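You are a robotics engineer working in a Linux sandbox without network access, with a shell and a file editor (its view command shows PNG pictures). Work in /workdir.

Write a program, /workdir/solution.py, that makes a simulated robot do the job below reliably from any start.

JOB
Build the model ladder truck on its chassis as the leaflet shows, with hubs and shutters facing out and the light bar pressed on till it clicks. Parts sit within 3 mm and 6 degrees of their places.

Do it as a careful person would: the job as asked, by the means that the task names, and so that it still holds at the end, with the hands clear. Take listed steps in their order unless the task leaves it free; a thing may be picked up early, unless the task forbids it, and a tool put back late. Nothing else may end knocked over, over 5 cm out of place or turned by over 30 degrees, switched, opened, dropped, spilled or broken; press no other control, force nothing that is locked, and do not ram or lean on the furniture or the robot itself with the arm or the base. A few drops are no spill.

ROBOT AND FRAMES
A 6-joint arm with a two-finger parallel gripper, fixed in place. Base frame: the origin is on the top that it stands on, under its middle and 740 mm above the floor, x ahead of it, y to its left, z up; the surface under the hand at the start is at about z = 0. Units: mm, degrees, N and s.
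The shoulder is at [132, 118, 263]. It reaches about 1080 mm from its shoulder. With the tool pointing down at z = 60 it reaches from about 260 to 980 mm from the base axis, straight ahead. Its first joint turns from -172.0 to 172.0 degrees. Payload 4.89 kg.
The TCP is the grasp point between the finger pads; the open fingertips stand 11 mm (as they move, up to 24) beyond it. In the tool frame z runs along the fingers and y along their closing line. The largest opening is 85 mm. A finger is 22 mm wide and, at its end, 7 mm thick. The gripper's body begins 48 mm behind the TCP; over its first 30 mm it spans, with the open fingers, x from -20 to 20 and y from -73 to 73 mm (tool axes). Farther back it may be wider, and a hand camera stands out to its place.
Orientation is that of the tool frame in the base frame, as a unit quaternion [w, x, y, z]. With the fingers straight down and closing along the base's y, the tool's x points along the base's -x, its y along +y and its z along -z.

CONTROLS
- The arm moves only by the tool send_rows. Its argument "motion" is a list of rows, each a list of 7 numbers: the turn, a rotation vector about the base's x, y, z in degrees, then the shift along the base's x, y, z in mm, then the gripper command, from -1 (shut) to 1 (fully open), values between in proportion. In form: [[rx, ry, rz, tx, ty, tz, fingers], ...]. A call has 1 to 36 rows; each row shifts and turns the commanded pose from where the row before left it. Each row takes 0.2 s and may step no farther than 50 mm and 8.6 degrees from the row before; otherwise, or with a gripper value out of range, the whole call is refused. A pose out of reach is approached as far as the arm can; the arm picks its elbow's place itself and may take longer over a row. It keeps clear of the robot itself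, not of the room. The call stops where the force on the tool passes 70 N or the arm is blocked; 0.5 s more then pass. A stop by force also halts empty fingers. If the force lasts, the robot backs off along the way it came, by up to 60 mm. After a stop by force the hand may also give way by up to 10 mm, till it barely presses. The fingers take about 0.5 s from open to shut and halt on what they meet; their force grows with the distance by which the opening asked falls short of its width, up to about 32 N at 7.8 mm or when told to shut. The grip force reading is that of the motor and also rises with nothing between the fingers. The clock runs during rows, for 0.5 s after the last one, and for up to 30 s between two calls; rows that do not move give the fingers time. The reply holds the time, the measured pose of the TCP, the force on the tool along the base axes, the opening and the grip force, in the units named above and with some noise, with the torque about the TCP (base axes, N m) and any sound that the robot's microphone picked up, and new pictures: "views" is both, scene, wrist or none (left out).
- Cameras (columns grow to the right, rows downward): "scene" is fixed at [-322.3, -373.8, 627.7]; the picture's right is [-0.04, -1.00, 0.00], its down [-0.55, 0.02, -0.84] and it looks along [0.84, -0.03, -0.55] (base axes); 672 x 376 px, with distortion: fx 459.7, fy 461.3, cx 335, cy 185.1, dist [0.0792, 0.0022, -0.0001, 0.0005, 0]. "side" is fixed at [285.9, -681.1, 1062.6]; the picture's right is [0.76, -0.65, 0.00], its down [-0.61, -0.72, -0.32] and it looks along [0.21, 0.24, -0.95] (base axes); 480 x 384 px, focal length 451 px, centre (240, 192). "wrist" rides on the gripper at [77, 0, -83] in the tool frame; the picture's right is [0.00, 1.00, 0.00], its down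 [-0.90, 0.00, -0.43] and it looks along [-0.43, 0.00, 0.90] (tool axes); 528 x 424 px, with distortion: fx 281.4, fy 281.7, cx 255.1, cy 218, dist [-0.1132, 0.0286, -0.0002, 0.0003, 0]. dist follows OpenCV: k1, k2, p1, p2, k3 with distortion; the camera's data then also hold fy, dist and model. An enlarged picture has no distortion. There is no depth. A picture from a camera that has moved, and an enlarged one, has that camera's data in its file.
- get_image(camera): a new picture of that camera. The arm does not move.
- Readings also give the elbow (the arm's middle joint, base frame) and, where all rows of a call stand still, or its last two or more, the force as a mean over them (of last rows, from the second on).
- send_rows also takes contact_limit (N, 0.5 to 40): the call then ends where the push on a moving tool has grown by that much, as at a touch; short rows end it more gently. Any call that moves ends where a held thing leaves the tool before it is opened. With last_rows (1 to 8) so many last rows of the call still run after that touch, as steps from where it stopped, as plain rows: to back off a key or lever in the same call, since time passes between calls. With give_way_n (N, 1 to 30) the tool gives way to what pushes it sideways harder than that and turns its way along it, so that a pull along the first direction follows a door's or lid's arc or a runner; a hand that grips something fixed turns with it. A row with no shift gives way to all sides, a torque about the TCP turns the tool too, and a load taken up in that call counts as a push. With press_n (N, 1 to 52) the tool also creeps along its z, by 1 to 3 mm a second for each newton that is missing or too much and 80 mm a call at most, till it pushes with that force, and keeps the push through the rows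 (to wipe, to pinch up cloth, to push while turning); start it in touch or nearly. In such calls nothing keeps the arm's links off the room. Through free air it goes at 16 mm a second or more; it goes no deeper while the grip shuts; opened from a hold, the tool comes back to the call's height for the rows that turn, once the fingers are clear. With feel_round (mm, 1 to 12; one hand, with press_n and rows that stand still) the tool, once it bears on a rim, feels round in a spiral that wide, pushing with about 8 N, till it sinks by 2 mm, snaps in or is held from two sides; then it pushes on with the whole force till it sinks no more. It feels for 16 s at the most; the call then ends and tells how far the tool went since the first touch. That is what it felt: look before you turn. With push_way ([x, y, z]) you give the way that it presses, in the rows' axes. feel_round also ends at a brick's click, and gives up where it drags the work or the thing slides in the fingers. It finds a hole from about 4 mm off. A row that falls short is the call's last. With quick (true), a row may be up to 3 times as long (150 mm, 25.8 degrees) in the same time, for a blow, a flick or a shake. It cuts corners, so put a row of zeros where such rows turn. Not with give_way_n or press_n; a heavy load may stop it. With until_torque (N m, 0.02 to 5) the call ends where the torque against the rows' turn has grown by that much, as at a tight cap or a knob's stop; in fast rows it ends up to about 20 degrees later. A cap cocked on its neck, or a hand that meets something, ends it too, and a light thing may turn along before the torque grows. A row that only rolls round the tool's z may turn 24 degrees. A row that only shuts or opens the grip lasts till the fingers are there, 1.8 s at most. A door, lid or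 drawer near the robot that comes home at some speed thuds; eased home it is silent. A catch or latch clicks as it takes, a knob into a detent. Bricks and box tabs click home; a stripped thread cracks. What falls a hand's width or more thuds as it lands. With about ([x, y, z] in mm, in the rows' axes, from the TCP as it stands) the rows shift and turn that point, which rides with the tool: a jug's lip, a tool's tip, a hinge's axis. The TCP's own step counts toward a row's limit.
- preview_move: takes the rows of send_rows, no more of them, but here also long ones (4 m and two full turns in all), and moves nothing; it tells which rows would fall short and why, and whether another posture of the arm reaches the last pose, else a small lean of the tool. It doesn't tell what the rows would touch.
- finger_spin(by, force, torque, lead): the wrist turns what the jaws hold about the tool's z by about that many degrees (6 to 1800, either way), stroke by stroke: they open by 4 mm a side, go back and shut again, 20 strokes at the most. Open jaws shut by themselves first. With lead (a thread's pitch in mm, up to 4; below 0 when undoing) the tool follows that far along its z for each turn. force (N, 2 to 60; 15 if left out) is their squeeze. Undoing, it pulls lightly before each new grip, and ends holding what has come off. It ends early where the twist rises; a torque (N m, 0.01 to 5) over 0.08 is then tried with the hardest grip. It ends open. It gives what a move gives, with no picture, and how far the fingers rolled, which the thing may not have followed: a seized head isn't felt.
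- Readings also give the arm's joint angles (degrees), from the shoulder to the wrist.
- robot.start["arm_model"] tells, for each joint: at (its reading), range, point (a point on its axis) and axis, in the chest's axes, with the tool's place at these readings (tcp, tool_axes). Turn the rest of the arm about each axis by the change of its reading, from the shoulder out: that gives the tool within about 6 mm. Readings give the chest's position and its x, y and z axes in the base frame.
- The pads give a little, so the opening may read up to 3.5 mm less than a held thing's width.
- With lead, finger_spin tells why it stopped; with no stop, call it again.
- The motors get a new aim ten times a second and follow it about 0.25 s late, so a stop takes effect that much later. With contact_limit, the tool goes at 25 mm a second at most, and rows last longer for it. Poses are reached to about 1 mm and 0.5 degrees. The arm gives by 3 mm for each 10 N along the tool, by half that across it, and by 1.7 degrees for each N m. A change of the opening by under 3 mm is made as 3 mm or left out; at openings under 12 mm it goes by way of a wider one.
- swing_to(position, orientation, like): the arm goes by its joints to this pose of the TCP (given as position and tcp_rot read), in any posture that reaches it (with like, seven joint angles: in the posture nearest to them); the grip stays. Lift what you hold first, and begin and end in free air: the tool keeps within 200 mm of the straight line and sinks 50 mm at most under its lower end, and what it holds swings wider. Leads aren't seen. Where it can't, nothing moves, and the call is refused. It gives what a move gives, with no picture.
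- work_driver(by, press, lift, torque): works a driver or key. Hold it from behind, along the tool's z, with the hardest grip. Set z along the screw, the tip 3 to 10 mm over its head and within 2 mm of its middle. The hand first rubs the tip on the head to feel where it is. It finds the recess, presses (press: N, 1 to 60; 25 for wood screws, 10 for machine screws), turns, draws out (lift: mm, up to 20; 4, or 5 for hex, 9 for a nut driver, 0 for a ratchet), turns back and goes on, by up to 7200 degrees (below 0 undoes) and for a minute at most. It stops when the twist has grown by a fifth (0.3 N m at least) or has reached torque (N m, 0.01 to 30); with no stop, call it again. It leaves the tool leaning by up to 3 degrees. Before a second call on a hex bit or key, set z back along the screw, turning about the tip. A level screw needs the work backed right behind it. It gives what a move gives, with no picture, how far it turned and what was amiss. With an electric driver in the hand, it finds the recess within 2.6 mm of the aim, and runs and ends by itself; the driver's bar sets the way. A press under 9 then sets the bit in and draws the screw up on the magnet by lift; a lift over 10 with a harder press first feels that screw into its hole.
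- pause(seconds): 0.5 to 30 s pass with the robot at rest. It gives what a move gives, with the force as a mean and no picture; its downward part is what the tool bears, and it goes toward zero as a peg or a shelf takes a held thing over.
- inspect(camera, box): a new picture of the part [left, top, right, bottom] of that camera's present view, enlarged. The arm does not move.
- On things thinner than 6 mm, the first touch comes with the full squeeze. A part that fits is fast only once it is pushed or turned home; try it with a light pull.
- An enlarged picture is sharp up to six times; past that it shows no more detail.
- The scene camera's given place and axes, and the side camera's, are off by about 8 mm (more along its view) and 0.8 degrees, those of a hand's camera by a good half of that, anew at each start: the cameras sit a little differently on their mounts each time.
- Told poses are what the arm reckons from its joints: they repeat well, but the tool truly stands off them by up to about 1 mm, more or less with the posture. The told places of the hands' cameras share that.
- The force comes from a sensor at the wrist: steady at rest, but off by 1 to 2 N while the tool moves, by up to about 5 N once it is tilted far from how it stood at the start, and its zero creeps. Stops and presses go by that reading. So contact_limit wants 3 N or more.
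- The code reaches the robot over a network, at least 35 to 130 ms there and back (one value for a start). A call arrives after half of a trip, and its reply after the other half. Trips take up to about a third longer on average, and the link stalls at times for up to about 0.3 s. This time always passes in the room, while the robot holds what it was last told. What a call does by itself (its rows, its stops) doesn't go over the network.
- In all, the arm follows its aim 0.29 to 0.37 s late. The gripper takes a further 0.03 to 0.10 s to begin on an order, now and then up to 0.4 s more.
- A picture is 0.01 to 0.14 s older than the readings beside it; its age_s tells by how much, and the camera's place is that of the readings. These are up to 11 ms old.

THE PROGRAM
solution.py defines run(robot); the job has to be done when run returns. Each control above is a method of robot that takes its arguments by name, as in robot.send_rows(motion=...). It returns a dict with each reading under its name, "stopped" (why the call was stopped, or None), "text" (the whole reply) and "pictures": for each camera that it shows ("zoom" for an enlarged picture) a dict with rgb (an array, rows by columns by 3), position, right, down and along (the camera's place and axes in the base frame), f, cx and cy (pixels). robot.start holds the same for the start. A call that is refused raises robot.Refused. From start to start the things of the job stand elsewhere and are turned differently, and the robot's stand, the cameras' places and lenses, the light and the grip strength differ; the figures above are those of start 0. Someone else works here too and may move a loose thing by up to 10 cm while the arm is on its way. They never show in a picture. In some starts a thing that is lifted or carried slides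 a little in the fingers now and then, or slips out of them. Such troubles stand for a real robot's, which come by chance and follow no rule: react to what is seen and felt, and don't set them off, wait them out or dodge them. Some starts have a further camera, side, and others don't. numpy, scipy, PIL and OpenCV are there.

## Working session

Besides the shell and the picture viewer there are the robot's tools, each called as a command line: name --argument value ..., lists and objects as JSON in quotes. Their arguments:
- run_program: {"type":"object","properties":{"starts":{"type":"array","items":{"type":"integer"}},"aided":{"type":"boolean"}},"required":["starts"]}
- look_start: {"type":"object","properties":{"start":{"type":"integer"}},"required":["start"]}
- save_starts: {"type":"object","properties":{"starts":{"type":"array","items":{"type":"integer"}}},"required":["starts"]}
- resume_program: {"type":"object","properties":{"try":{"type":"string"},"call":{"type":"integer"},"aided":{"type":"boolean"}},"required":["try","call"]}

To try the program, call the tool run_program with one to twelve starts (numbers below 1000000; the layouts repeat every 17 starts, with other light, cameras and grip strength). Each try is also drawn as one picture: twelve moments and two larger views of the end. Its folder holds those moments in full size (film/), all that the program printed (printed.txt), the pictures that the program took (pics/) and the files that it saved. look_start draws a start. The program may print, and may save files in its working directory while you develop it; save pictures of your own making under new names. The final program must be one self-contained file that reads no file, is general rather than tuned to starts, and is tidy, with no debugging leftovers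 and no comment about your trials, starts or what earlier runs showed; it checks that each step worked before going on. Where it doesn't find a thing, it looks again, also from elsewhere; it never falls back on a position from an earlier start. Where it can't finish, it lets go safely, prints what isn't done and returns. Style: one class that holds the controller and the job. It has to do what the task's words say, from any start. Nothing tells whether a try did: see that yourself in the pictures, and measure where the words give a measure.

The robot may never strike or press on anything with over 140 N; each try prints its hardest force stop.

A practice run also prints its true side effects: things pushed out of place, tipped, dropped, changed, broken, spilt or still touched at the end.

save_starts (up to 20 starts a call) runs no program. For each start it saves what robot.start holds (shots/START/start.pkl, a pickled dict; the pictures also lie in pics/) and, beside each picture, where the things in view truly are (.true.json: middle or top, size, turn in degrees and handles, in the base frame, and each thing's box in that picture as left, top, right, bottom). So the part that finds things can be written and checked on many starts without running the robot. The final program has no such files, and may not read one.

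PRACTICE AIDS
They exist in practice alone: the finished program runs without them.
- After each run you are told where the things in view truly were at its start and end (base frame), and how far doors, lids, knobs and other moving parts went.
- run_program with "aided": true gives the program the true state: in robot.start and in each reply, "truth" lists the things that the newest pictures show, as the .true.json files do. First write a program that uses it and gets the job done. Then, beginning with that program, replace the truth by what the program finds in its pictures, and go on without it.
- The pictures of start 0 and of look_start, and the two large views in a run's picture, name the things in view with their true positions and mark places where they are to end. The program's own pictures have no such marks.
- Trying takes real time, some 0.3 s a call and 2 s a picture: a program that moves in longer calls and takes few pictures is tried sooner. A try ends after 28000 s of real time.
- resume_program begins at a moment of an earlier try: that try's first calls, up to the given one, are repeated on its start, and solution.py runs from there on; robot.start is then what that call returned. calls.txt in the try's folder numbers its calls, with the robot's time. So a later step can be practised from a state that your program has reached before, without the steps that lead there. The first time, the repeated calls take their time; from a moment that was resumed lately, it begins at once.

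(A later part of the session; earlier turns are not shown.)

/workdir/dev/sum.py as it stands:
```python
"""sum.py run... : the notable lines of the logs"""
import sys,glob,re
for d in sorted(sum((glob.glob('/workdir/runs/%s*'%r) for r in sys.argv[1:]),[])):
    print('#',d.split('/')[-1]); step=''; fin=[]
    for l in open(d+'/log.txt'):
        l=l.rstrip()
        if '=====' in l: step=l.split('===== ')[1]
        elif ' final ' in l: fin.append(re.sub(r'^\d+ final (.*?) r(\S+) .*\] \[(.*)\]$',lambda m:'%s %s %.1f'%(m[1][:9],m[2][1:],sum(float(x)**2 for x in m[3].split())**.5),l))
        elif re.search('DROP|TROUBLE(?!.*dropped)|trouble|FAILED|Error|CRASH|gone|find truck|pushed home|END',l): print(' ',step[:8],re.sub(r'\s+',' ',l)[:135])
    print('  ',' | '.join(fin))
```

```bash
cd /workdir && ls && ls dev && wc -l dev/*.py && free -m && nproc
```

```text
dev
pics
runs
shots
solution.py
start0
arm.py
base.py
build.py
cal1.pkl
ck.py
dd.py
debug.py
detect.py
fit.py
fit_bar.pkl
fit_bell.pkl
fit_bumper.pkl
fit_deck.pkl
fit_floor.pkl
fit_house.pkl
fit_locker.pkl
fit_lower.pkl
fit_pivot.pkl
fit_rest.pkl
fit_roof.pkl
fit_shell.pkl
fit_tank.pkl
fit_upper.pkl
fit_wheel.pkl
geom.py
grasp.py
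handle.py
job.py
kit.py
layouts.pkl
layouts.py
lint.py
m_ch.py
m_p.py
meas.py
mont.py
motion.py
mount.py
pmodels.py
rect.py
rr.py
search.py
show.py
sub.py
sum.py
t.py
t_bell.py
t_cal.py
t_far.py
t_mat.py
t_mem.py
t_plan.py
x_inner.py
x_survey.py
x_track.py
   164 dev/arm.py
    93 dev/base.py
    18 dev/build.py
    20 dev/ck.py
    22 dev/dd.py
    67 dev/debug.py
   342 dev/detect.py
    84 dev/fit.py
   353 dev/geom.py
   259 dev/grasp.py
   168 dev/handle.py
   156 dev/job.py
   226 dev/kit.py
    30 dev/layouts.py
    20 dev/lint.py
    19 dev/m_ch.py
    23 dev/m_p.py
    60 dev/meas.py
     8 dev/mont.py
   212 dev/motion.py
   191 dev/mount.py
    75 dev/pmodels.py
    19 dev/rect.py
    13 dev/rr.py
   202 dev/search.py
     6 dev/show.py
     4 dev/sub.py
    10 dev/sum.py
    10 dev/t.py
    16 dev/t_bell.py
    30 dev/t_cal.py
    31 dev/t_far.py
    10 dev/t_mat.py
    24 dev/t_mem.py
    23 dev/t_plan.py
    18 dev/x_inner.py
    19 dev/x_survey.py
    15 dev/x_track.py
  3060 total
               total        used        free      shared  buff/cache   available
Mem:            3984         380        3342          13         510        3604
Swap:              0           0           0
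2
```

```bash
cd /workdir && python dev/sum.py 032 2>&1 | head -150
```

```text
# 032_start204
   
# 032_start205
  cab roof 425 TROUBLE the cab roof has slipped out of the fingers
  cab roof 483 TROUBLE the cab roof has slipped out of the fingers
  end 968 END real 2017 s
   wheel .48 0.5 | wheel .47 0.6 | wheel .45 0.8 | wheel .57 0.4 | bell .68 0.5 | locker .54 1.5 | locker .52 1.6 | ladder st 0.3 | pivot .74 0.2 | light bar .74 0.7 | upper lad .66 0.4
# 032_start206
  locker 613 CRASH Traceback (most recent call last):
  locker TypeError: can't multiply sequence by non-int of type 'numpy.bool'
  locker 613 END real 1227 s
   
# 032_start207
  cab roof 413 TROUBLE the cab roof is not where it was
  end 945 END real 2124 s
   wheel .49 0.7 | wheel .46 0.3 | wheel .43 0.6 | wheel .31 0.7 | bell .62 0.2 | locker .57 1.0 | locker .54 2.2 | ladder st 0.8 | pivot .73 0.6 | light bar .73 1.0 | upper lad .66 1.7
# 032_start208
  locker 537 CRASH Traceback (most recent call last):
  locker TypeError: can't multiply sequence by non-int of type 'numpy.bool'
  locker 537 END real 1082 s
   
# 032_start209
  cab floo 307 TROUBLE the cab floor has slipped out of the fingers
  cab shel 424 TROUBLE the cab shell is not where it was
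  locker 667 CRASH Traceback (most recent call last):
  locker TypeError: can't multiply sequence by non-int of type 'numpy.bool'
  locker 667 END real 1293 s
   
# 032_start210
  locker 615 CRASH Traceback (most recent call last):
  locker TypeError: can't multiply sequence by non-int of type 'numpy.bool'
  locker 615 END real 1249 s
   
# 032_start211
  wheel 147 TROUBLE the hand met something 9 mm before its goal
  wheel 215 TROUBLE the truck is not where it was
  wheel 280 find truck r0.76 s0.79 c0.97 n3605 lead inf [26.88 -0.19 -0.23 -0.05 0.07 0.04]
  wheel 469 CRASH Traceback (most recent call last):
  wheel TypeError: can't multiply sequence by non-int of type 'numpy.bool'
  wheel 469 END real 991 s
   
# 032_start214
  locker 564 CRASH Traceback (most recent call last):
  locker TypeError: can't multiply sequence by non-int of type 'numpy.bool'
  locker 564 END real 1157 s
   
# 032_start215
   
# 032_start216
  locker 610 CRASH Traceback (most recent call last):
  locker TypeError: can't multiply sequence by non-int of type 'numpy.bool'
  locker 610 END real 1293 s
   
# 032_start217
  locker 544 CRASH Traceback (most recent call last):
  locker TypeError: can't multiply sequence by non-int of type 'numpy.bool'
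  locker 544 END real 1170 s
   
```

```bash
cd /workdir && cat dev/job.py dev/handle.py
```

```text
class Part5:
    # ------------------------------------------------------------ the steps

    def plan(self, piece, step):
        """A way to take the piece that the arm can really follow: squarely if it can be, else roughly, or None."""
        for _ in range(12):
            site = self.site(piece)
            move = plan_move(piece.kind, piece.pose, self.seat_of(step), site)
            move = move or plan_snatch(piece.kind, piece.pose, site)
            if move is None:
                break
            log("plan w%.0f+%.0f" % (move.width, move.opening - move.width), "tip", move.grip[:3, 3] + move.grip[:3, 2] * tip_reach(move.width), "dir", move.grip[:3, 2], "lean %.0f" % np.degrees(np.arccos(-move.tool[2, 2].clip(-1, 1))), "cost", move.cost, "" if move.spare is None else move.spare[2, :4], "" if move.square else "SNATCH")  # DEV
            if self.way_to(move.tool) is not None:
                return move
            self.refused.append(move.tool)
        return None

    def recover(self, step):
        """After a mishap, get the hand free and empty."""
        for attempt in range(5):
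            try:
                if self.held and not self.holds(self.held):
                    width = self.held.width
                    self.lose(self.held)
                    self.set_opening(width + 7)
                if self.held:
                    self.draw_off(step)
                self.rise(50.0)
                if not self.chassis.sure:
                    self.find_truck()
                if self.held:
                    (self.put_down if attempt < 3 else self.release)()
                return
            except TROUBLES as trouble:
                log("  more trouble", trouble)  # DEV
                print(f"While recovering: {trouble}.")
        raise RuntimeError("the hand could not be freed")

    def next_piece(self, step):
        """The loose piece to use for a step: one that has gone astray, else the nearest to the seat."""
        seat = self.seat_of(step)
        return min((p for p in self.loose() if p.name == step.name),
                   key=lambda p: -1.0 if p.pose is None else apart(p.pose, seat)[0])

    def advance(self, piece, step, may_push):
        """Bring a piece one stage nearer to its seat; returns whether it should now be in it."""
        seat = self.seat_of(step)
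        if piece.pose is None and piece.taken_at is not None and np.hypot(*(piece.last_seen - seat[:3, 3])[:2]) < 70:
            piece.pose = seat
        self.locate(piece)
        distance, angle = self.misfit(piece, step)
        if may_push and piece.kind.way[2] and distance < piece.kind.entry + 1 and angle < 8:
            if distance > 1.2 or angle > 2.0 or piece.kind.snaps:
                self.push_home(piece, step)
            return True
        move = self.plan(piece, step)
        if move is None:
            self.shove(piece)
            return False
        self.pick(piece, move)
        self.draw_off(step)
        self.rise(35.0)
        self.sight_hold()
        if move.spare is not None or not move.square:
            self.put_down(move.spare)
            return False
        self.insert(step)
        return True

    def mount(self, step):
        """Do one step of the leaflet, trying again after mishaps."""
        self.shunned, troubles = [], 0
        for attempt in range(14):
            piece = self.next_piece(step)
            try:
                if troubles > 1 and piece.pose is not None:
                    self.search_near(middle_of(piece))
                if self.advance(piece, step, attempt % 3 < 2) and self.check(piece, step):
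                    piece.step = step
                    return
                troubles = 0
            except TROUBLES as trouble:
                log("TROUBLE", trouble, *([] if isinstance(trouble, RuntimeError) else [traceback.format_exc()[-700:]]))  # DEV
                print(f"At the {step.name}: {trouble}.")
                troubles += 1
                self.recover(step)
        raise RuntimeError(f"the {step.name} could not be mounted")

    def inspect_truck(self):
        """Look the truck over from both sides; returns the pieces that are not in their places."""
        views, T = [], self.chassis.pose
        for side, x in [(1, -75), (1, 55), (-1, 55), (-1, -75)]:
            point = apply(T, (x, 0, 60))
            if self.go_look(point, heading(side * T[:3, 1]), 48, 240.0):
                views.append(self.photograph(point, 85.0))
        self.sight_truck(views)
        doubtful, hosts = [], [step.host for step in STEPS]
        for piece in (p for p in self.mounted()[1:] if p.name not in hosts):
            seat = self.seat_of(piece.step)
            seen = appraise(views, piece.kind.model, seat, spread(1, 1, 1.5, 1), (2, 1.2, 0.6, 0.4), self.bodies(piece))
            log("final", piece.name, rated(seen), off(seen.pose, seat), off(seen.pose, self.chassis.pose @ piece.step.place)[:3])  # DEV
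            if seen.count > 60 and (seen.rating < 0.32 or exceeds(seen.pose, seat, 2.4, 4.5)):
                doubtful.append(piece)
        snap("final", views, KIT["bell"].model, np.eye(4))  # DEV
        amiss = []
        for piece in doubtful:
            step, piece.step = piece.step, None
            if self.check(piece, step):
                piece.step = step
            else:
                amiss.append((piece, step))
        return amiss

    def is_free(self, piece, step):
        """Whether a piece can be taken off its seat without lifting others."""
        others = np.concatenate([moved(p.pose, p.kind.bulk) for p in self.mounted()[1:]])
        return clearance(moved(shifted(self.seat_of(step), -8 * self.way_of(step)), piece.kind.bulk), others) > -1.5

    def undone(self):
        return [step for step in STEPS if not any(p.step is step for p in self.pieces)]

    def build(self):
        self.get_bearings()
        for _ in range(3):
            for step in self.undone():
                checkpoint(self, step)  # DEV
                self.mount(step)
            checkpoint(self, Record(name="end"))  # DEV
            for piece, step in self.inspect_truck():
                if not self.is_free(piece, step):
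                    raise RuntimeError(f"the {piece.name} is out of place under other parts")
            if not self.undone():
                return

    def stand_clear(self):
        """End with the hand empty and well above the work."""
        if self.held and self.holds(self.held):
            self.release()
        self.held = None
        self.set_opening(max(self.opening, 30.0))
        self.follow(between(self.target, raised(self.target, max(10.0, 260 - self.tool[2, 3])), 20.0, 6.0)[1:])

    def work(self):
        for action in (self.build, self.stand_clear):
            try:
                action()
            except (*TROUBLES, LookupError) as trouble:
                log("FAILED", traceback.format_exc()[-500:])  # DEV
                print(f"Stopped: {trouble}.")
        missing = ", ".join(step.name for step in self.undone())
        print(f"Not mounted: {missing}." if missing else "The truck is built.")


def run(robot):
    return dev_run(robot)  # DEV
    TruckBuilder(robot).work()
class Part3:
    # ------------------------------------------------------------ handling

    def feel(self, goal, limit, step=1.0):
        """Go straight to the goal until something pushes back; returns how far short of it the tool stands."""
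        way = unit(goal[:3, 3] - self.target[:3, 3])
        self.follow(between(self.target, goal, step, 1.0)[1:], contact_limit=limit)
        return (goal[:3, 3] - self.tool[:3, 3]) @ way

    def push(self, way, distance, limit):
        self.feel(shifted(self.target, way * distance), limit)

    def short_of(self, goal, way):
        return (goal[:3, 3] - self.tool[:3, 3]) @ way

    def approach(self, goal, way):
        """Feel along the way to the goal in stages, each of which corrects what the one before has left."""
        for left in (6.0, 2.5, 0.0):
            stage = shifted(goal, -left * way)
            if (not left or self.short_of(stage, way) > 1.5) and self.feel(stage, 6.0, 4.0 if left > 3 else 1.5) > 2.2:
                raise RuntimeError(f"the hand met something {self.short_of(goal, way):.0f} mm before its goal")

    def rise(self, height):
        """Lift the hand, gently at first."""
        path = [raised(self.target, h) for h in [2, 5, 9, *np.arange(15, height, 14), height]]
        self.arrive(self.follow(path), path[-1])

    def pinch(self):
        """By how much the fingers are kept from the opening asked for."""
        return self.opening - (self.grip + 1) * FULL_OPENING / 2

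    def squeeze(self, piece):
        """Shut the fingers in small steps until they press firmly; their full force would break a thin part."""
        while self.opening > piece.width - 4.5 and self.pinch() < piece.kind.squeeze - 1.2:
            self.set_opening(self.opening - piece.kind.squeeze)

    def holds(self, piece):
        return self.pinch() > 1.2 and self.opening > piece.width - 4.5

    def pick(self, piece, move):
        """Take a measured piece, after a last look that it still lies there."""
        model, others = piece.kind.model, self.bodies(piece)
        tips = move.tool[2, 3] + move.tool[2, 2] * tip_reach(move.width) - PAD_WIDTH / 2 * abs(move.tool[2, 0])
        height = max(apply(piece.pose, model.corners)[:, 2].max() + 12, self.mat[2, 3] + STRAY_HEIGHT + 5) - tips
        way = unit(np.cross(np.cross(move.tool[:3, 1], DOWNWARD), move.tool[:3, 1]))
        back = way * (height + move.opening / 2 * abs(move.tool[2, 1])) / way[2]
        self.grip = 2 * move.opening / FULL_OPENING - 1
        self.travel(shifted(move.tool, back))
        view = self.photograph(middle_of(piece), model.radius + 15)
        seen = appraise([view], model, piece.pose, spread(0.2, 1, 1, 0.25), (1.2, 0.8, 0.5, 0.35), others)
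        log("pick", piece.name, rated(seen), off(seen.pose, piece.pose))  # DEV
        snap("pick " + piece.name, [view], model, seen.pose, others)  # DEV
        if seen.count > 25 and seen.rating < 0.35:
            raise RuntimeError(f"the {piece.name} is not where it was")
        goal = seen.pose @ inverse(piece.pose) @ move.tool
        piece.pose = seen.pose
        self.glide(shifted(goal, back))
        self.shunned.append(goal)
        self.approach(goal, way)
        piece.width = move.width
        self.set_opening(move.span + 0.3)
        self.squeeze(piece)
        log("  shut", self.opening, self.pinch(), "of", move.width, "at", off(self.tool, goal), self.force)  # DEV
        if not self.holds(piece) or (move.square and self.opening > move.width + 2):
            self.set_opening(move.opening)
            raise RuntimeError(f"the fingers did not get the {piece.name}")
        self.shunned.pop()
        missed = difference(inverse(self.tool) @ goal, np.eye(4)) * [0, 1, 0, 1, 0, 1]
        self.held = piece
        piece.gripped = piece.in_hand = nudged(np.eye(4), missed) @ inverse(move.grip)
        piece.taken_at = apply(piece.in_hand, model.middle)
        piece.fallen = piece.fallen or not move.square

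    def shove(self, piece):
        """Push a piece that the fingers cannot get round to where it has more room."""
        push = plan_shove(piece.kind, piece.pose, self.site(piece))
        if push is None:
            raise RuntimeError(f"there is no way to take the {piece.name}")
        log("shove", piece.name, push.start[:3, 3], push.end[:3, 3] - push.start[:3, 3], push.cost)  # DEV
        self.set_opening(0.0)
        self.travel(raised(push.start, STRAY_HEIGHT))
        self.shunned.append(push.start)
        self.approach(push.start, DOWNWARD)
        short = self.feel(push.end, 6.0, 4.0)
        way = unit(push.end[:3, 3] - push.start[:3, 3])
        piece.pose, piece.fallen, piece.sure = shifted(push.pose, -short * way), True, False
        self.glide(shifted(self.target, -4 * way))
        self.rise(50.0)

    def sight_hold(self, radius=0.0):
        """Measure how the held piece sits between the fingers, where it may have slid; returns the view."""
        piece = self.held
        model = piece.kind.model
        self.squeeze(piece)
        view = self.photograph(apply(self.tool @ piece.in_hand, model.middle), max(radius, model.radius + 15))
        if not self.holds(piece):
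            raise RuntimeError(f"the {piece.name} has left the fingers")
        frame = inverse(view.tool)
        own = Record(**{**vars(view), "camera": frame @ view.camera})
        own.blockers = [(fingers, np.eye(4)) for fingers, _ in view.blockers]
        others = [(body, frame @ T) for body, T in self.bodies()]
        firm = np.r_[np.radians([0.4, 0.7, 0.4]), 0.4, 0.4, 0.3]
        seen = appraise([own], model, piece.in_hand, firm, (0.8, 0.5, 0.3, 0.25), others, piece.gripped)
        d = difference(seen.pose, piece.in_hand)  # DEV
        log("  hold", rated(seen), d[3:], np.degrees(d[:3]), self.opening)  # DEV
        tips = np.array([0, 0, tip_reach(piece.width) - 4])
        gain = 0.9 if exceeds(seen.pose, piece.gripped, 1.2, 1.8) else 1.12
        for angles, slack in (((0,), 1.2), ((-12, 0, 12), 10.0)):
            loose = np.r_[np.radians([0.8, slack, 0.8]), 4, 0.5, 4]
            starts = [shifted(T, (x, 0, z)) @ piece.in_hand for T in about("y", *angles, point=tips)
                      for x, z in [(0, 0), (0, 4), (4, 0), (-4, 0)]]
            slid = max((appraise([own], model, T, loose, (2.5, 1.5, 0.8, 0.5, 0.3, 0.25), others) for T in starts),
                       key=lambda r: r.evidence)
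            uphill = (apply(slid.pose, model.middle) - piece.taken_at) @ self.tool[2, :3] > 1.0
            clearer = slid.count > 35 and slid.support > seen.support + (0.2 if uphill else -0.03)
            if slid.support * slid.count > gain * seen.support * seen.count + 4 and not clearer: log("  slid refused", "from s%.2f n%d to" % (seen.support, seen.count), rated(slid), difference(slid.pose, piece.in_hand)[3:], uphill)  # DEV
            if clearer and slid.support * slid.count > gain * seen.support * seen.count + 4:
                d = difference(slid.pose, piece.in_hand)  # DEV
                log("  slid", slack, "from s%.2f n%d to" % (seen.support, seen.count), rated(slid), d[3:], np.degrees(d[:3]))  # DEV
                seen, piece.gripped = slid, slid.pose
            gain = 1.12
        snap("hold " + piece.name, [own], model, seen.pose, others)  # DEV
        piece.sure = seen.count < 25 or seen.support > 0.35
        if piece.sure:
            piece.in_hand = seen.pose
        view.blockers.append((model, view.tool @ piece.in_hand))
        return view

    def let_go(self, opening):
        piece = self.held
        piece.pose, self.held = self.tool @ piece.in_hand, None
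        self.set_opening(opening)
        self.rise(50.0)

    def release(self):
        """Set down what is held wherever the hand is."""
        self.push(DOWNWARD, self.tool[2, 3] - self.mat[2, 3], 3.5)
        piece = self.held
        self.let_go(self.opening + 10)
        piece.fallen = True

    def put_down(self, wish=None):
        """Lay the held piece on the mat: as wished or, failing that, at another free place."""
        piece, site = self.held, self.site()
        options = [] if wish is None else [(wish, -30.0)]
        for face in piece.kind.faces:
            for place in spare_places(piece.kind, face, site, self.tool[:3, 3]):
                options += [(T @ A, cost + 8 * (1 - face[2, 2]))
                            for T, cost in releases(piece.kind, place) for A in piece.kind.alike]
        for place in spare_places(piece.kind, DOWN @ piece.in_hand[:3, :3], site, self.tool[:3, 3]):
            options += [(raised(place, drop), 40.0 + drop) for drop in (0.0, 5.0, 10.0)]
        places, price = (np.array(column) for column in zip(*options or [(np.eye(4), np.inf)]))
        tools = places @ inverse(piece.in_hand)
        cost, opening = hand_costs(raised(tools, 1.5), np.full(len(tools), piece.width), site, FINGER_PLAY, 1.2)
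        usable = np.argsort(cost + price)[:min(20, np.isfinite(cost + price).sum())]
        k = next((k for k in usable if self.way_to(tools[k]) is not None), None)
        if k is None:
            raise RuntimeError(f"there is no place to lay the {piece.name} down")
        self.travel(raised(tools[k], STRAY_HEIGHT + 6))
        self.sight_hold()
        goal = places[k] @ inverse(piece.in_hand)
        self.glide(raised(goal, STRAY_HEIGHT + 6))
        if self.feel(raised(goal, 10.0), 6.0, 4.0) < 2.2:
            self.push(DOWNWARD, 24.0, 3.5)
        piece.fallen = piece.fallen or not piece.sure or self.short_of(goal, DOWNWARD) > 3
        log("put down", piece.name, k, self.short_of(goal, DOWNWARD), self.force)  # DEV
        self.let_go(max(opening[k], self.opening + 5))
        piece.pose = settled(piece.kind, piece.pose, self.mat[2, 3])
```

```bash
cd /workdir && cat dev/search.py dev/mount.py
```

```text
class Part2:
    # ------------------------------------------------------------ finding things

    def survey(self, points, slant=8.0):
        """Views of the points from above."""
        yaw = heading(self.mat[:3, 0])
        return [self.photograph(point, 130.0) for point in points if self.go_look(point, yaw, slant, 300.0)]

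    def survey_mat(self, slant=8.0, beyond=0.0):
        xs, ys = np.linspace(-375 - beyond, 375 + beyond, 7), np.array([-115 - beyond, 0, 115 + beyond])
        return self.survey([apply(self.mat, (x, y, 0)) for k, x in enumerate(xs) for y in ys * (-1) ** k], slant)

    def furnish(self, sides):
        """The mat, the table and the leaflet that leans beside the mat, as obstacles."""
        length, width, thickness = MAT_SIZE / [2, 2, 1]
        ground = blocks((length, width, (-60, 0)), (2000, 2000, (-200, -thickness)))
        leaflets = [moved(pose((0, (width + 28) * k, -thickness), turn("z", 90 - 90 * k) @ turn("x", -26)),
                          blocks((218, (0, 60), (0, 325)))) for k in sides]
        self.room = moved(self.mat, np.concatenate([ground, *leaflets]))

    def glimpse_mat(self):
        """A rough pose of the mat from the first pictures, or from new ones with the hand turned elsewhere."""
        pictures = list(self.robot.start["pictures"].values())
        for _ in range(4):
            mat = find_mat([make_view(p) for p in pictures], MAT_SIZE[2], 8)
            if mat is not None:
                return mat
            self.glide(pose(self.tool[:3, 3] + [0, 0, 40], turn("z", 90) @ self.tool[:3, :3]))
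            pictures = [self.robot.get_image(camera=c)["pictures"][c] for c in ("scene", "wrist")]
        raise RuntimeError("the mat is not to be seen")

    def get_bearings(self):
        """Find the mat, the chassis and the parts; the chassis also shows how the camera sits on the hand."""
        if self.mat is not None: return  # DEV
        self.mat = self.glimpse_mat()
        for slant in (8.0, 20.0, 0.0):
            self.furnish(SIDES)
            views = self.survey_mat(slant)
            plan = make_plan(views, self.mat, (-300, -200), (300, 200), self.room[:1])
            found = detect(plan, self.chassis.kind, [], self.room[:0], False)
            if found and found[0].rating > 0.35 and self.calibrate_on(found[0].pose, views):
                break
        else:
            raise RuntimeError("the chassis is not to be found")
        for view in views:
            view.camera = view.told @ self.mount_error
        mat = find_mat(views, self.chassis.pose[2, 3], 3)
        self.mat = mat @ pose(rotation=turn("z", 180 * (apply(inverse(mat), middle_of(self.chassis))[1] < 0)))
        self.furnish([1])
        self.take_stock(views)

    def calibrate_on(self, T, survey):
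        """Measure the chassis, seen at T in the survey, and the camera's mount; returns whether both fit well."""
        self.chassis.pose, model, stations = T, self.chassis.kind.model, []
        for yaw, slant in [(0, 10), (-80, 10), (-150, 25), (0, 45), (80, 45), (150, 10)]:
            if self.go_look(apply(T, (0, 0, 30)), heading(T[:3, 0]) + yaw, slant, 260.0):
                stations.append([self.photograph(apply(T, (x, 0, 30)), 85.0) for x in (-75, 75)])
        best = 0.6
        for guess in rough_mounts(views_of(survey, T[:3, 3], 4), [views[0] for views in stations], model, T)[:8]:
            mount_error, T = calibrate(stations, model, guess.pose, guess.mount)
            support = fit(sum(stations, []), model, T, spread(1, 1, 1, 1), [0.35]).support
            log("calibrated", off(mount_error, np.eye(4)), T[:3, 3], heading(T[:3, 0]), support, guess.mount[:3, 3])  # DEV
            if support > best:
                best, self.mount_error, self.chassis.pose, self.chassis.sure = support, mount_error, T, True
            if best > 0.76:
                break
        return self.chassis.sure

    def loose(self):
        return [p for p in self.pieces if p.name in SEARCH_ORDER and not p.step and p is not self.held]

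    def take_stock(self, views, low=(-480, -260), high=(480, 280)):
        """Check the loose pieces against new views, and search these for the ones that are not where they were."""
        for piece in self.loose():
            near = [] if piece.pose is None else views_of(views, middle_of(piece), 4)
            if near:
                others = self.bodies(piece)
                seen = appraise(near, piece.kind.model, piece.pose, spread(1, 2, 1.5, 1), (1.5, 0.8), others)
                if seen.count > 60 and seen.rating < 0.4:
                    log("gone:", piece.name, rated(seen))  # DEV
                    self.lose(piece)
        missing = sorted((p for p in self.loose() if p.pose is None), key=lambda p: SEARCH_ORDER.index(p.name))
        if not missing:
            return
        supports = np.concatenate([self.room[:1], moved(self.chassis.pose, self.chassis.kind.bulk[:1])])
        plan = make_plan(views, self.mat, low, high, supports)
        dump("stock", self, views, low, high)  # DEV
        leaflet = moved(self.mat, blocks((215, (200, 400), (-20, 100))))
        for fallen, least in ((False, 0.56), (True, 0.35)):
            for piece in (p for p in missing if p.pose is None and (fallen or not p.fallen)):
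                cradled = not fallen and piece.name == "wheel"
                known = [p for p in self.known() if p.name != "cradle" or not cradled]
                found = detect(plan, KIT["cradled wheel"] if cradled else piece.kind, known, leaflet, fallen)
                log("search", piece.name, fallen, np.array([r.rating for r in found[:4]]), *[np.r_[apply(inverse(self.mat), r.pose[:3, 3]), r.pose[2, :3]] for r in found[:1]]) if fallen or DEBUG.calls > 100 else 0  # DEV
                piece.guesses = [r.pose for r in found[:4] if r.rating > least - 0.06 * cradled]
                piece.fallen = fallen and (piece.fallen or bool(piece.guesses))
                if piece.guesses and found[0].rating > 0.5:
                    piece.pose = piece.guesses.pop(0)
                    if cradled:
                        self.pieces.append(new_piece("cradle", piece.pose))

    def lose(self, piece):
        """Note that a piece is no longer where it was."""
        if piece is self.held:
            piece.last_seen, piece.fallen, self.held = self.tool[:3, 3] + 20 * self.tool[:3, 2], True, None
        elif piece.pose is not None:
            piece.last_seen = middle_of(piece)
        piece.pose, piece.sure = None, False

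    def examine(self, piece, T):
        """Measure a loose piece in close views from several sides, beginning with the guess T."""
        part, others, views = piece.kind, self.bodies(piece), []
        point = apply(T, part.model.middle)
        across = heading(T[:3, 1 if abs(T[2, 1]) < 0.7 else 2])
        across += 180 * (abs(wrapped(across - heading(-self.tool[:3, 0]))) > 90)
        doubt, tolerances = spread(10 if piece.fallen else 4, 5, 4, 3), (3, 2, 1.2, 0.8, 0.5, 0.35)
        variants, seen = part.mistakes + (part.tumbles if piece.fallen else []), Record(pose=T, rating=0.0)
        for yaw, slant in ((25, 12), (-30, 48), (150, 48), (70, 48)):
            if self.go_look(point, across + yaw, slant, max(185.0, 2.6 * part.model.radius), views, others):
                views.append(self.photograph(point, part.model.radius + 18))
            if len(views) > (2 if piece.fallen else 1):
                seen = appraise(views, part.model, T, doubt, tolerances, others)
                if piece.fallen and seen.rating < 0.55:
                    seen = best_variant(views, part, jolts(part.model), seen, doubt, tolerances, others)
                seen = best_variant(views, part, variants, seen, spread(2, 3, 2, 2), tolerances[1:], others)
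                log("examine", piece.name, rated(seen), off(seen.pose, T))  # DEV
                if seen.lead > 40 or seen.rating < 0.25:
                    break
        level = laid_flat(part, seen.pose, self.mat[2, 3])
        if level is not None and seen.rating:
            seen = appraise(views, part.model, level, spread(0.1, 2, 2, 0.4), tolerances[-3:], others)
        if views: snap("examine " + piece.name, views, part.model, seen.pose, others)  # DEV
        return seen

    def search_near(self, point):
        x, y, _ = apply(inverse(self.mat), point)
        spots = [(x + 70 * i, y + 70 * j * (-1) ** i, 15) for i in (-1, 0, 1) for j in (-1, 0, 1)]
        self.take_stock(self.survey(apply(self.mat, spots)), (x - 140, y - 140), (x + 140, y + 140))

    def locate(self, piece):
        """Measure a loose piece, searching for it, ever more widely, if it is not where it was."""
        likeliest = Record(pose=None, rating=0.42)
        for search in (None, "near", (8.0, 0.0), (22.0, 70.0), (38.0, 30.0)):
            if search == "near" and piece.last_seen is not None:
                self.search_near(piece.last_seen)
            elif isinstance(search, tuple):
                self.take_stock(self.survey_mat(*search))
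            guesses, piece.guesses = [T for T in (piece.pose, *piece.guesses) if T is not None], []
            for T in guesses:
                seen = self.examine(piece, T)
                if seen.rating > (0.5 if piece.fallen and not piece.sure else 0.42):
                    piece.pose = seen.pose
                    return
                likeliest = max(likeliest, seen, key=lambda r: r.rating)
            self.lose(piece)
        piece.pose = likeliest.pose
        if piece.pose is None:
            raise LookupError(f"the {piece.name} is not to be found")

    def mounted(self):
        return [p for p in self.pieces if p.step]

    def truck(self):
        """The truck as far as it is built, as one kind of thing in the chassis' frame."""
        places = [(p.kind, inverse(self.chassis.pose) @ p.pose) for p in self.mounted()]
        return Record(model=shape(*[placed(s, T) for part, T in places for s in part.model.solids]), mistakes=[],
                      bulk=np.concatenate([moved(T, part.bulk) for part, T in places]), alike=[np.eye(4)])

    def move_truck(self, T):
        motion = T @ inverse(self.chassis.pose)
        for piece in self.mounted():
            piece.pose = squared(motion @ piece.pose)

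    def sight_truck(self, views, others=()):
        """Fit the truck to the views and move what is known of it along."""
        model, T = self.truck().model, self.chassis.pose
        seen = fit(views, model, T, spread(0.08, 0.5, 1.0, 0.4), (1.5, 1.0, 0.6, 0.4, 0.3), others)
        if seen.support < 0.6:
            wider = fit(views, model, T, spread(0.08, 3, 6, 0.4), (6, 4, 3, 2, 1.4, 1, 0.6, 0.4, 0.3), others)
            seen = max(seen, wider, key=lambda r: r.support)
        log("  truck s%.2f n%d" % (seen.support, seen.count), off(seen.pose, T))  # DEV
        if seen.support < 0.6: snap("truck", views, model, seen.pose, others)  # DEV
        if seen.count > 60:
            self.chassis.sure = seen.support > 0.45
            if not self.chassis.sure:
                raise RuntimeError("the truck is not where it was")
            self.move_truck(seen.pose)

    def find_truck(self):
        """Search the mat for the truck, which has been moved."""
        views, truck = self.survey_mat(), self.truck()
        plan = make_plan(views, self.mat, (-300, -200), (300, 220), self.room[:1])
        found = detect(plan, truck, [], self.room[:0], False)
        found.append(appraise(views_of(views, middle_of(self.chassis), 4), truck.model, self.chassis.pose,
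                              spread(1, 4, 4, 1), (2.5, 1.5, 0.8)))
        best = max(found, key=lambda r: r.rating)
        log("find truck", rated(best), off(best.pose, self.chassis.pose))  # DEV
        if best.rating < 0.4:
            raise RuntimeError("the truck is not to be found")
        level = pose((*best.pose[:2, 3], self.chassis.pose[2, 3]), turn("z", heading(best.pose[:3, 0])))
        self.move_truck(level)
        self.sight_truck(views_of(views, middle_of(self.chassis), 6))
class Part4:
    # ------------------------------------------------------------ mounting

    def seat_of(self, step):
        """Where a step's part belongs, going by the part that bears it."""
        host = next((p for p in self.mounted() if p.name == step.host), self.chassis)
        return host.pose @ inverse(host.step.place) @ step.place

    def way_of(self, step):
        """The direction in which a step's part goes on."""
        return self.seat_of(step)[:3, :3] @ KIT[step.name].way

    def tool_for(self, step):
        """The tool pose that seats the held piece, in that of its alike turns which suits the hand best."""
        piece = self.held
        holds = [piece.in_hand @ A for A in piece.kind.alike]
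        tools = np.array([self.seat_of(step) @ inverse(T) for T in holds])
        widths = np.full(len(tools), piece.width)
        cost, _ = hand_costs(raised(tools, piece.kind.let_go + 1.5), widths, self.site(), [3.5], -0.3)
        if not np.isfinite(cost.min()):
            raise RuntimeError(f"the {piece.name} cannot be seated as it is held")
        piece.in_hand, piece.gripped = holds[cost.argmin()], piece.gripped @ piece.kind.alike[cost.argmin()]
        return tools[cost.argmin()]

    def aim(self, step, views):
        """Look at the held piece and the truck from here; returns the tool pose that seats the piece."""
        views.append(self.sight_hold(60.0))
        if not self.held.sure:
            raise RuntimeError(f"the {step.name} sits oddly in the fingers")
        self.sight_truck(views)
        for host in (p for p in self.mounted() if p.name == step.host):
            doubt = spread(0.05, 0.4, 0.4, 0.1)
            host.pose = fit(views, host.kind.model, host.pose, doubt, (0.6, 0.4, 0.3), self.bodies(host)).pose
        return self.seat_of(step) @ inverse(self.held.in_hand)

    def stand_off(self, goal):
        """A small sideways shift that keeps the held piece off its neighbours on the way down to the goal."""
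        axes = self.chassis.pose[:3, :2]
        shifts = [axes @ s for s in itertools.product((0, 1.2, -1.2, 2.2, -2.2), repeat=2)]
        bulk, things = moved(self.held.in_hand, self.held.kind.bulk), self.site().things
        gaps = [clearance(moved(np.array([raised(shifted(goal, s), h) for h in (0, 10, 20)]), bulk), things, 2.6).min()
                for s in shifts]
        return shifts[np.argmax(gaps - 0.3 * np.linalg.norm(shifts, axis=1))]

    def draw_off(self, step):
        """Take the held piece back to where it is clear of its seat, if it is on it."""
        part, way = self.held.kind, self.way_of(step)
        offset = apply(self.tool @ self.held.in_hand, part.model.middle) - apply(self.seat_of(step), part.model.middle)
        if np.linalg.norm(offset) < part.entry + 5:
            self.glide(shifted(self.target, -way * (part.entry + 6 + offset @ way)), 2.0)

    def clicked(self):
        return "snap" in self.heard or "click" in self.heard

    def press(self, way, goal):
        """Press ever harder along the way until there is a click, then ease off."""
        for force in (12, 20, 28, 36, 44, 52):
            if not self.clicked() and self.short_of(goal, way) > -2.5:
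                self.follow([self.target] * 6, press_n=force, push_way=way.tolist())
                log("  press", force, self.short_of(goal, way), self.force, self.opening, self.heard)  # DEV
        for _ in range(6):
            if -self.force @ way > 3:
                self.follow(between(self.target, shifted(self.target, 0.27 * (self.force @ way) * way), 2.0, 1.0)[1:])

    def centre(self, step):
        """Shift the seated piece within its play towards its place on the chassis, so that offsets do not add up."""
        offset = (self.chassis.pose @ step.place @ inverse(self.held.in_hand) - self.tool)[:2, 3]
        log("  centre", offset)  # DEV
        self.follow([shifted(self.target, [*np.clip(offset, -1.3, 1.3), 0])] * 2)

    def lower_on(self, step, views):
        """Lower the held piece on to its pegs, rubbing it in if it catches; returns whether it went on."""
        piece, way = self.held, self.way_of(step)
        part, seated = piece.kind, max(2.0, piece.kind.let_go + 0.6)
        for probe in PROBES:
            goal = shifted(self.aim(step, views), self.seat_of(step)[:3, :2] @ probe)
            gate = shifted(goal, -way * (part.entry + 1.5))
            self.approach(gate, way)
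            self.heard = ""
            self.feel(shifted(goal, 3 * way), 4.0)
            log("  touch, short", self.short_of(goal, way), self.force, off(self.tool, goal))  # DEV
            if self.short_of(goal, way) > seated + 0.5:
                twist = min(2.0, np.degrees(1.3 / part.model.radius))
                self.follow(helix(self.target, way, 1.8, 1.3, 0.3, twist), contact_limit=7.0)
                log("  rubbed, short", self.short_of(goal, way), self.force, off(self.tool, goal))  # DEV
            self.push(way, max(self.short_of(goal, way), 0) + 6, 8.0)
            if part.snaps and self.short_of(goal, way) < 4:
                self.press(way, goal)
                piece.clicked = self.clicked()
            log("  pushed, short", self.short_of(goal, way), self.force, off(self.tool, goal))  # DEV
            if piece.clicked or self.short_of(goal, way) < seated + part.snaps:
                self.centre(step)
                return True
            self.draw_off(step)
            views = []
        return False

    def slide_on(self, step, views):
        """Work the held wheel on to its axle, going by pictures, as the truck slides away under a slight push."""
        part, way = self.held.kind, self.way_of(step)
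        across, berth = np.cross(way, DOWNWARD), self.chassis.pose
        for aside, up in PROBES:
            if exceeds(self.chassis.pose, berth, 12, 5):
                break
            goal = shifted(self.aim(step, views), aside * across)
            self.push(DOWNWARD, self.short_of(goal, DOWNWARD) + 5, 3.0)
            log("  base at", self.short_of(goal, DOWNWARD), self.force)  # DEV
            goal = raised(goal, np.clip(self.short_of(goal, DOWNWARD) + 0.6, -2, 2) + 0.5 * up)
            self.glide(shifted(goal, -way * (part.entry + 6)), 2.0)
            gate = shifted(goal, -way * (part.entry + 1.2))
            self.approach(gate, way)
            log("  at gate", off(self.tool, gate), self.force)  # DEV
            self.follow(helix(gate, way, 6.0, 0.7), contact_limit=7.0)
            for _ in range(3):
                short = self.short_of(self.aim(step, []), way)
                log("  short", short, self.force, off(self.tool, goal))  # DEV
                if short < 0.8:
                    return True
                if short > part.entry - 1.8:
                    break
                self.follow(helix(self.target, way, short + 0.5, 0.4), contact_limit=7.0)
            self.draw_off(step)
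            self.glide(raised(self.target, 3.0))
            views = []
        return False

    def insert(self, step):
        """Carry the held piece to its seat, put it on and let go."""
        piece, views, way = self.held, [], self.way_of(step)
        sideways = way @ DOWNWARD < 0.5
        back = -way * (piece.kind.entry + 6) - DOWNWARD * 3 * sideways
        seated = self.tool_for(step)
        self.travel(raised(shifted(seated, back), 40.0))
        goal = shifted(self.aim(step, views), back)
        goal = shifted(goal, self.stand_off(goal))
        self.glide(raised(goal, 40.0))
        self.shunned.append(seated)
        self.approach(goal, DOWNWARD)
        if not (self.slide_on if sideways else self.lower_on)(step, views):
            raise RuntimeError(f"the {piece.name} does not go on")
        self.let_go(piece.width + 7)

    def push_home(self, piece, step):
        """Push down with the fingertips on a piece that stands proud of its seat."""
        part, way, opening = piece.kind, self.way_of(step), piece.kind.stance
        tip = pose((0, 0, part.model.high[2] + tip_reach(opening)))
        tools = np.array([self.seat_of(step) @ tip @ pose(rotation=turn("z", yaw) @ turn("y", lean) @ DOWN)
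                          for yaw in (0, 180) for lean in (0, 10, -10)])
        cost, _ = hand_costs(raised(tools, 2.0), np.full(len(tools), opening), self.site(piece), [0.0], -2.0)
        goal = tools[cost.argmin()]
        self.set_opening(opening)
        self.travel(raised(goal, 25.0))
        self.approach(raised(goal, 14.0), way)
        self.heard = ""
        self.push(way, 26.0, 12.0)
        if part.snaps:
            self.press(way, goal)
            piece.clicked = piece.clicked or self.clicked() or self.short_of(goal, way) < 0.8
        log("  pushed home", self.short_of(goal, way), self.force)  # DEV
        self.rise(40.0)

    def misfit(self, piece, step):
        """How far (mm, degrees) a piece is from its seat, in the nearest of its alike turns."""
        middle = pose(piece.kind.model.middle)
        return min((apart(piece.pose @ T @ middle, self.seat_of(step) @ middle) for T in piece.kind.alike), key=sum)

    def check(self, piece, step):
        """Measure a piece that has been put on; returns whether it sits in its place, the right way round."""
        part, seat = piece.kind, self.seat_of(step)
        point, radius = apply(seat, part.model.middle), max(60.0, part.model.radius + 15)
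        inward = heading(self.chassis.pose[:3, 1] * (1 if step.place[1, 3] <= 0 else -1))
        views = [self.photograph(point, radius)] if apart(self.tool, seat)[0] < 120 else []
        for yaw in (0, 45, -45):
            if self.go_look(point, inward + yaw, 50, max(185.0, 2.6 * part.model.radius), views, self.bodies(piece)):
                views.append(self.photograph(point, radius))
            if len(views) > 1:
                break
        self.sight_truck(views, [(part.model, seat)])
        seat, others = self.seat_of(step), self.bodies(piece)
        doubt, tolerances = spread(2, 2, 2, 2), (2.5, 1.5, 0.8, 0.5, 0.3)
        placed_right = appraise(views, part.model, seat, doubt, tolerances, others)
        seen = best_variant(views, part, part.mistakes, placed_right, doubt, tolerances, others)
        seen = seen if seen.evidence > placed_right.evidence + 12 else placed_right
        log("check", piece.name, rated(seen), off(seen.pose, seat))  # DEV
        snap("check " + piece.name, views, part.model, seen.pose, others)  # DEV
        piece.pose = seen.pose
        distance, angle = self.misfit(piece, step)
        if seen.rating < 0.32 or distance > 2.2 or angle > 4.0:
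            return False
        piece.pose = fit(views, part.model, seen.pose, spread(0.03, 1, 0.5, 0.1), (0.5, 0.3), others, seat).pose
        return piece.clicked or not part.snaps
```

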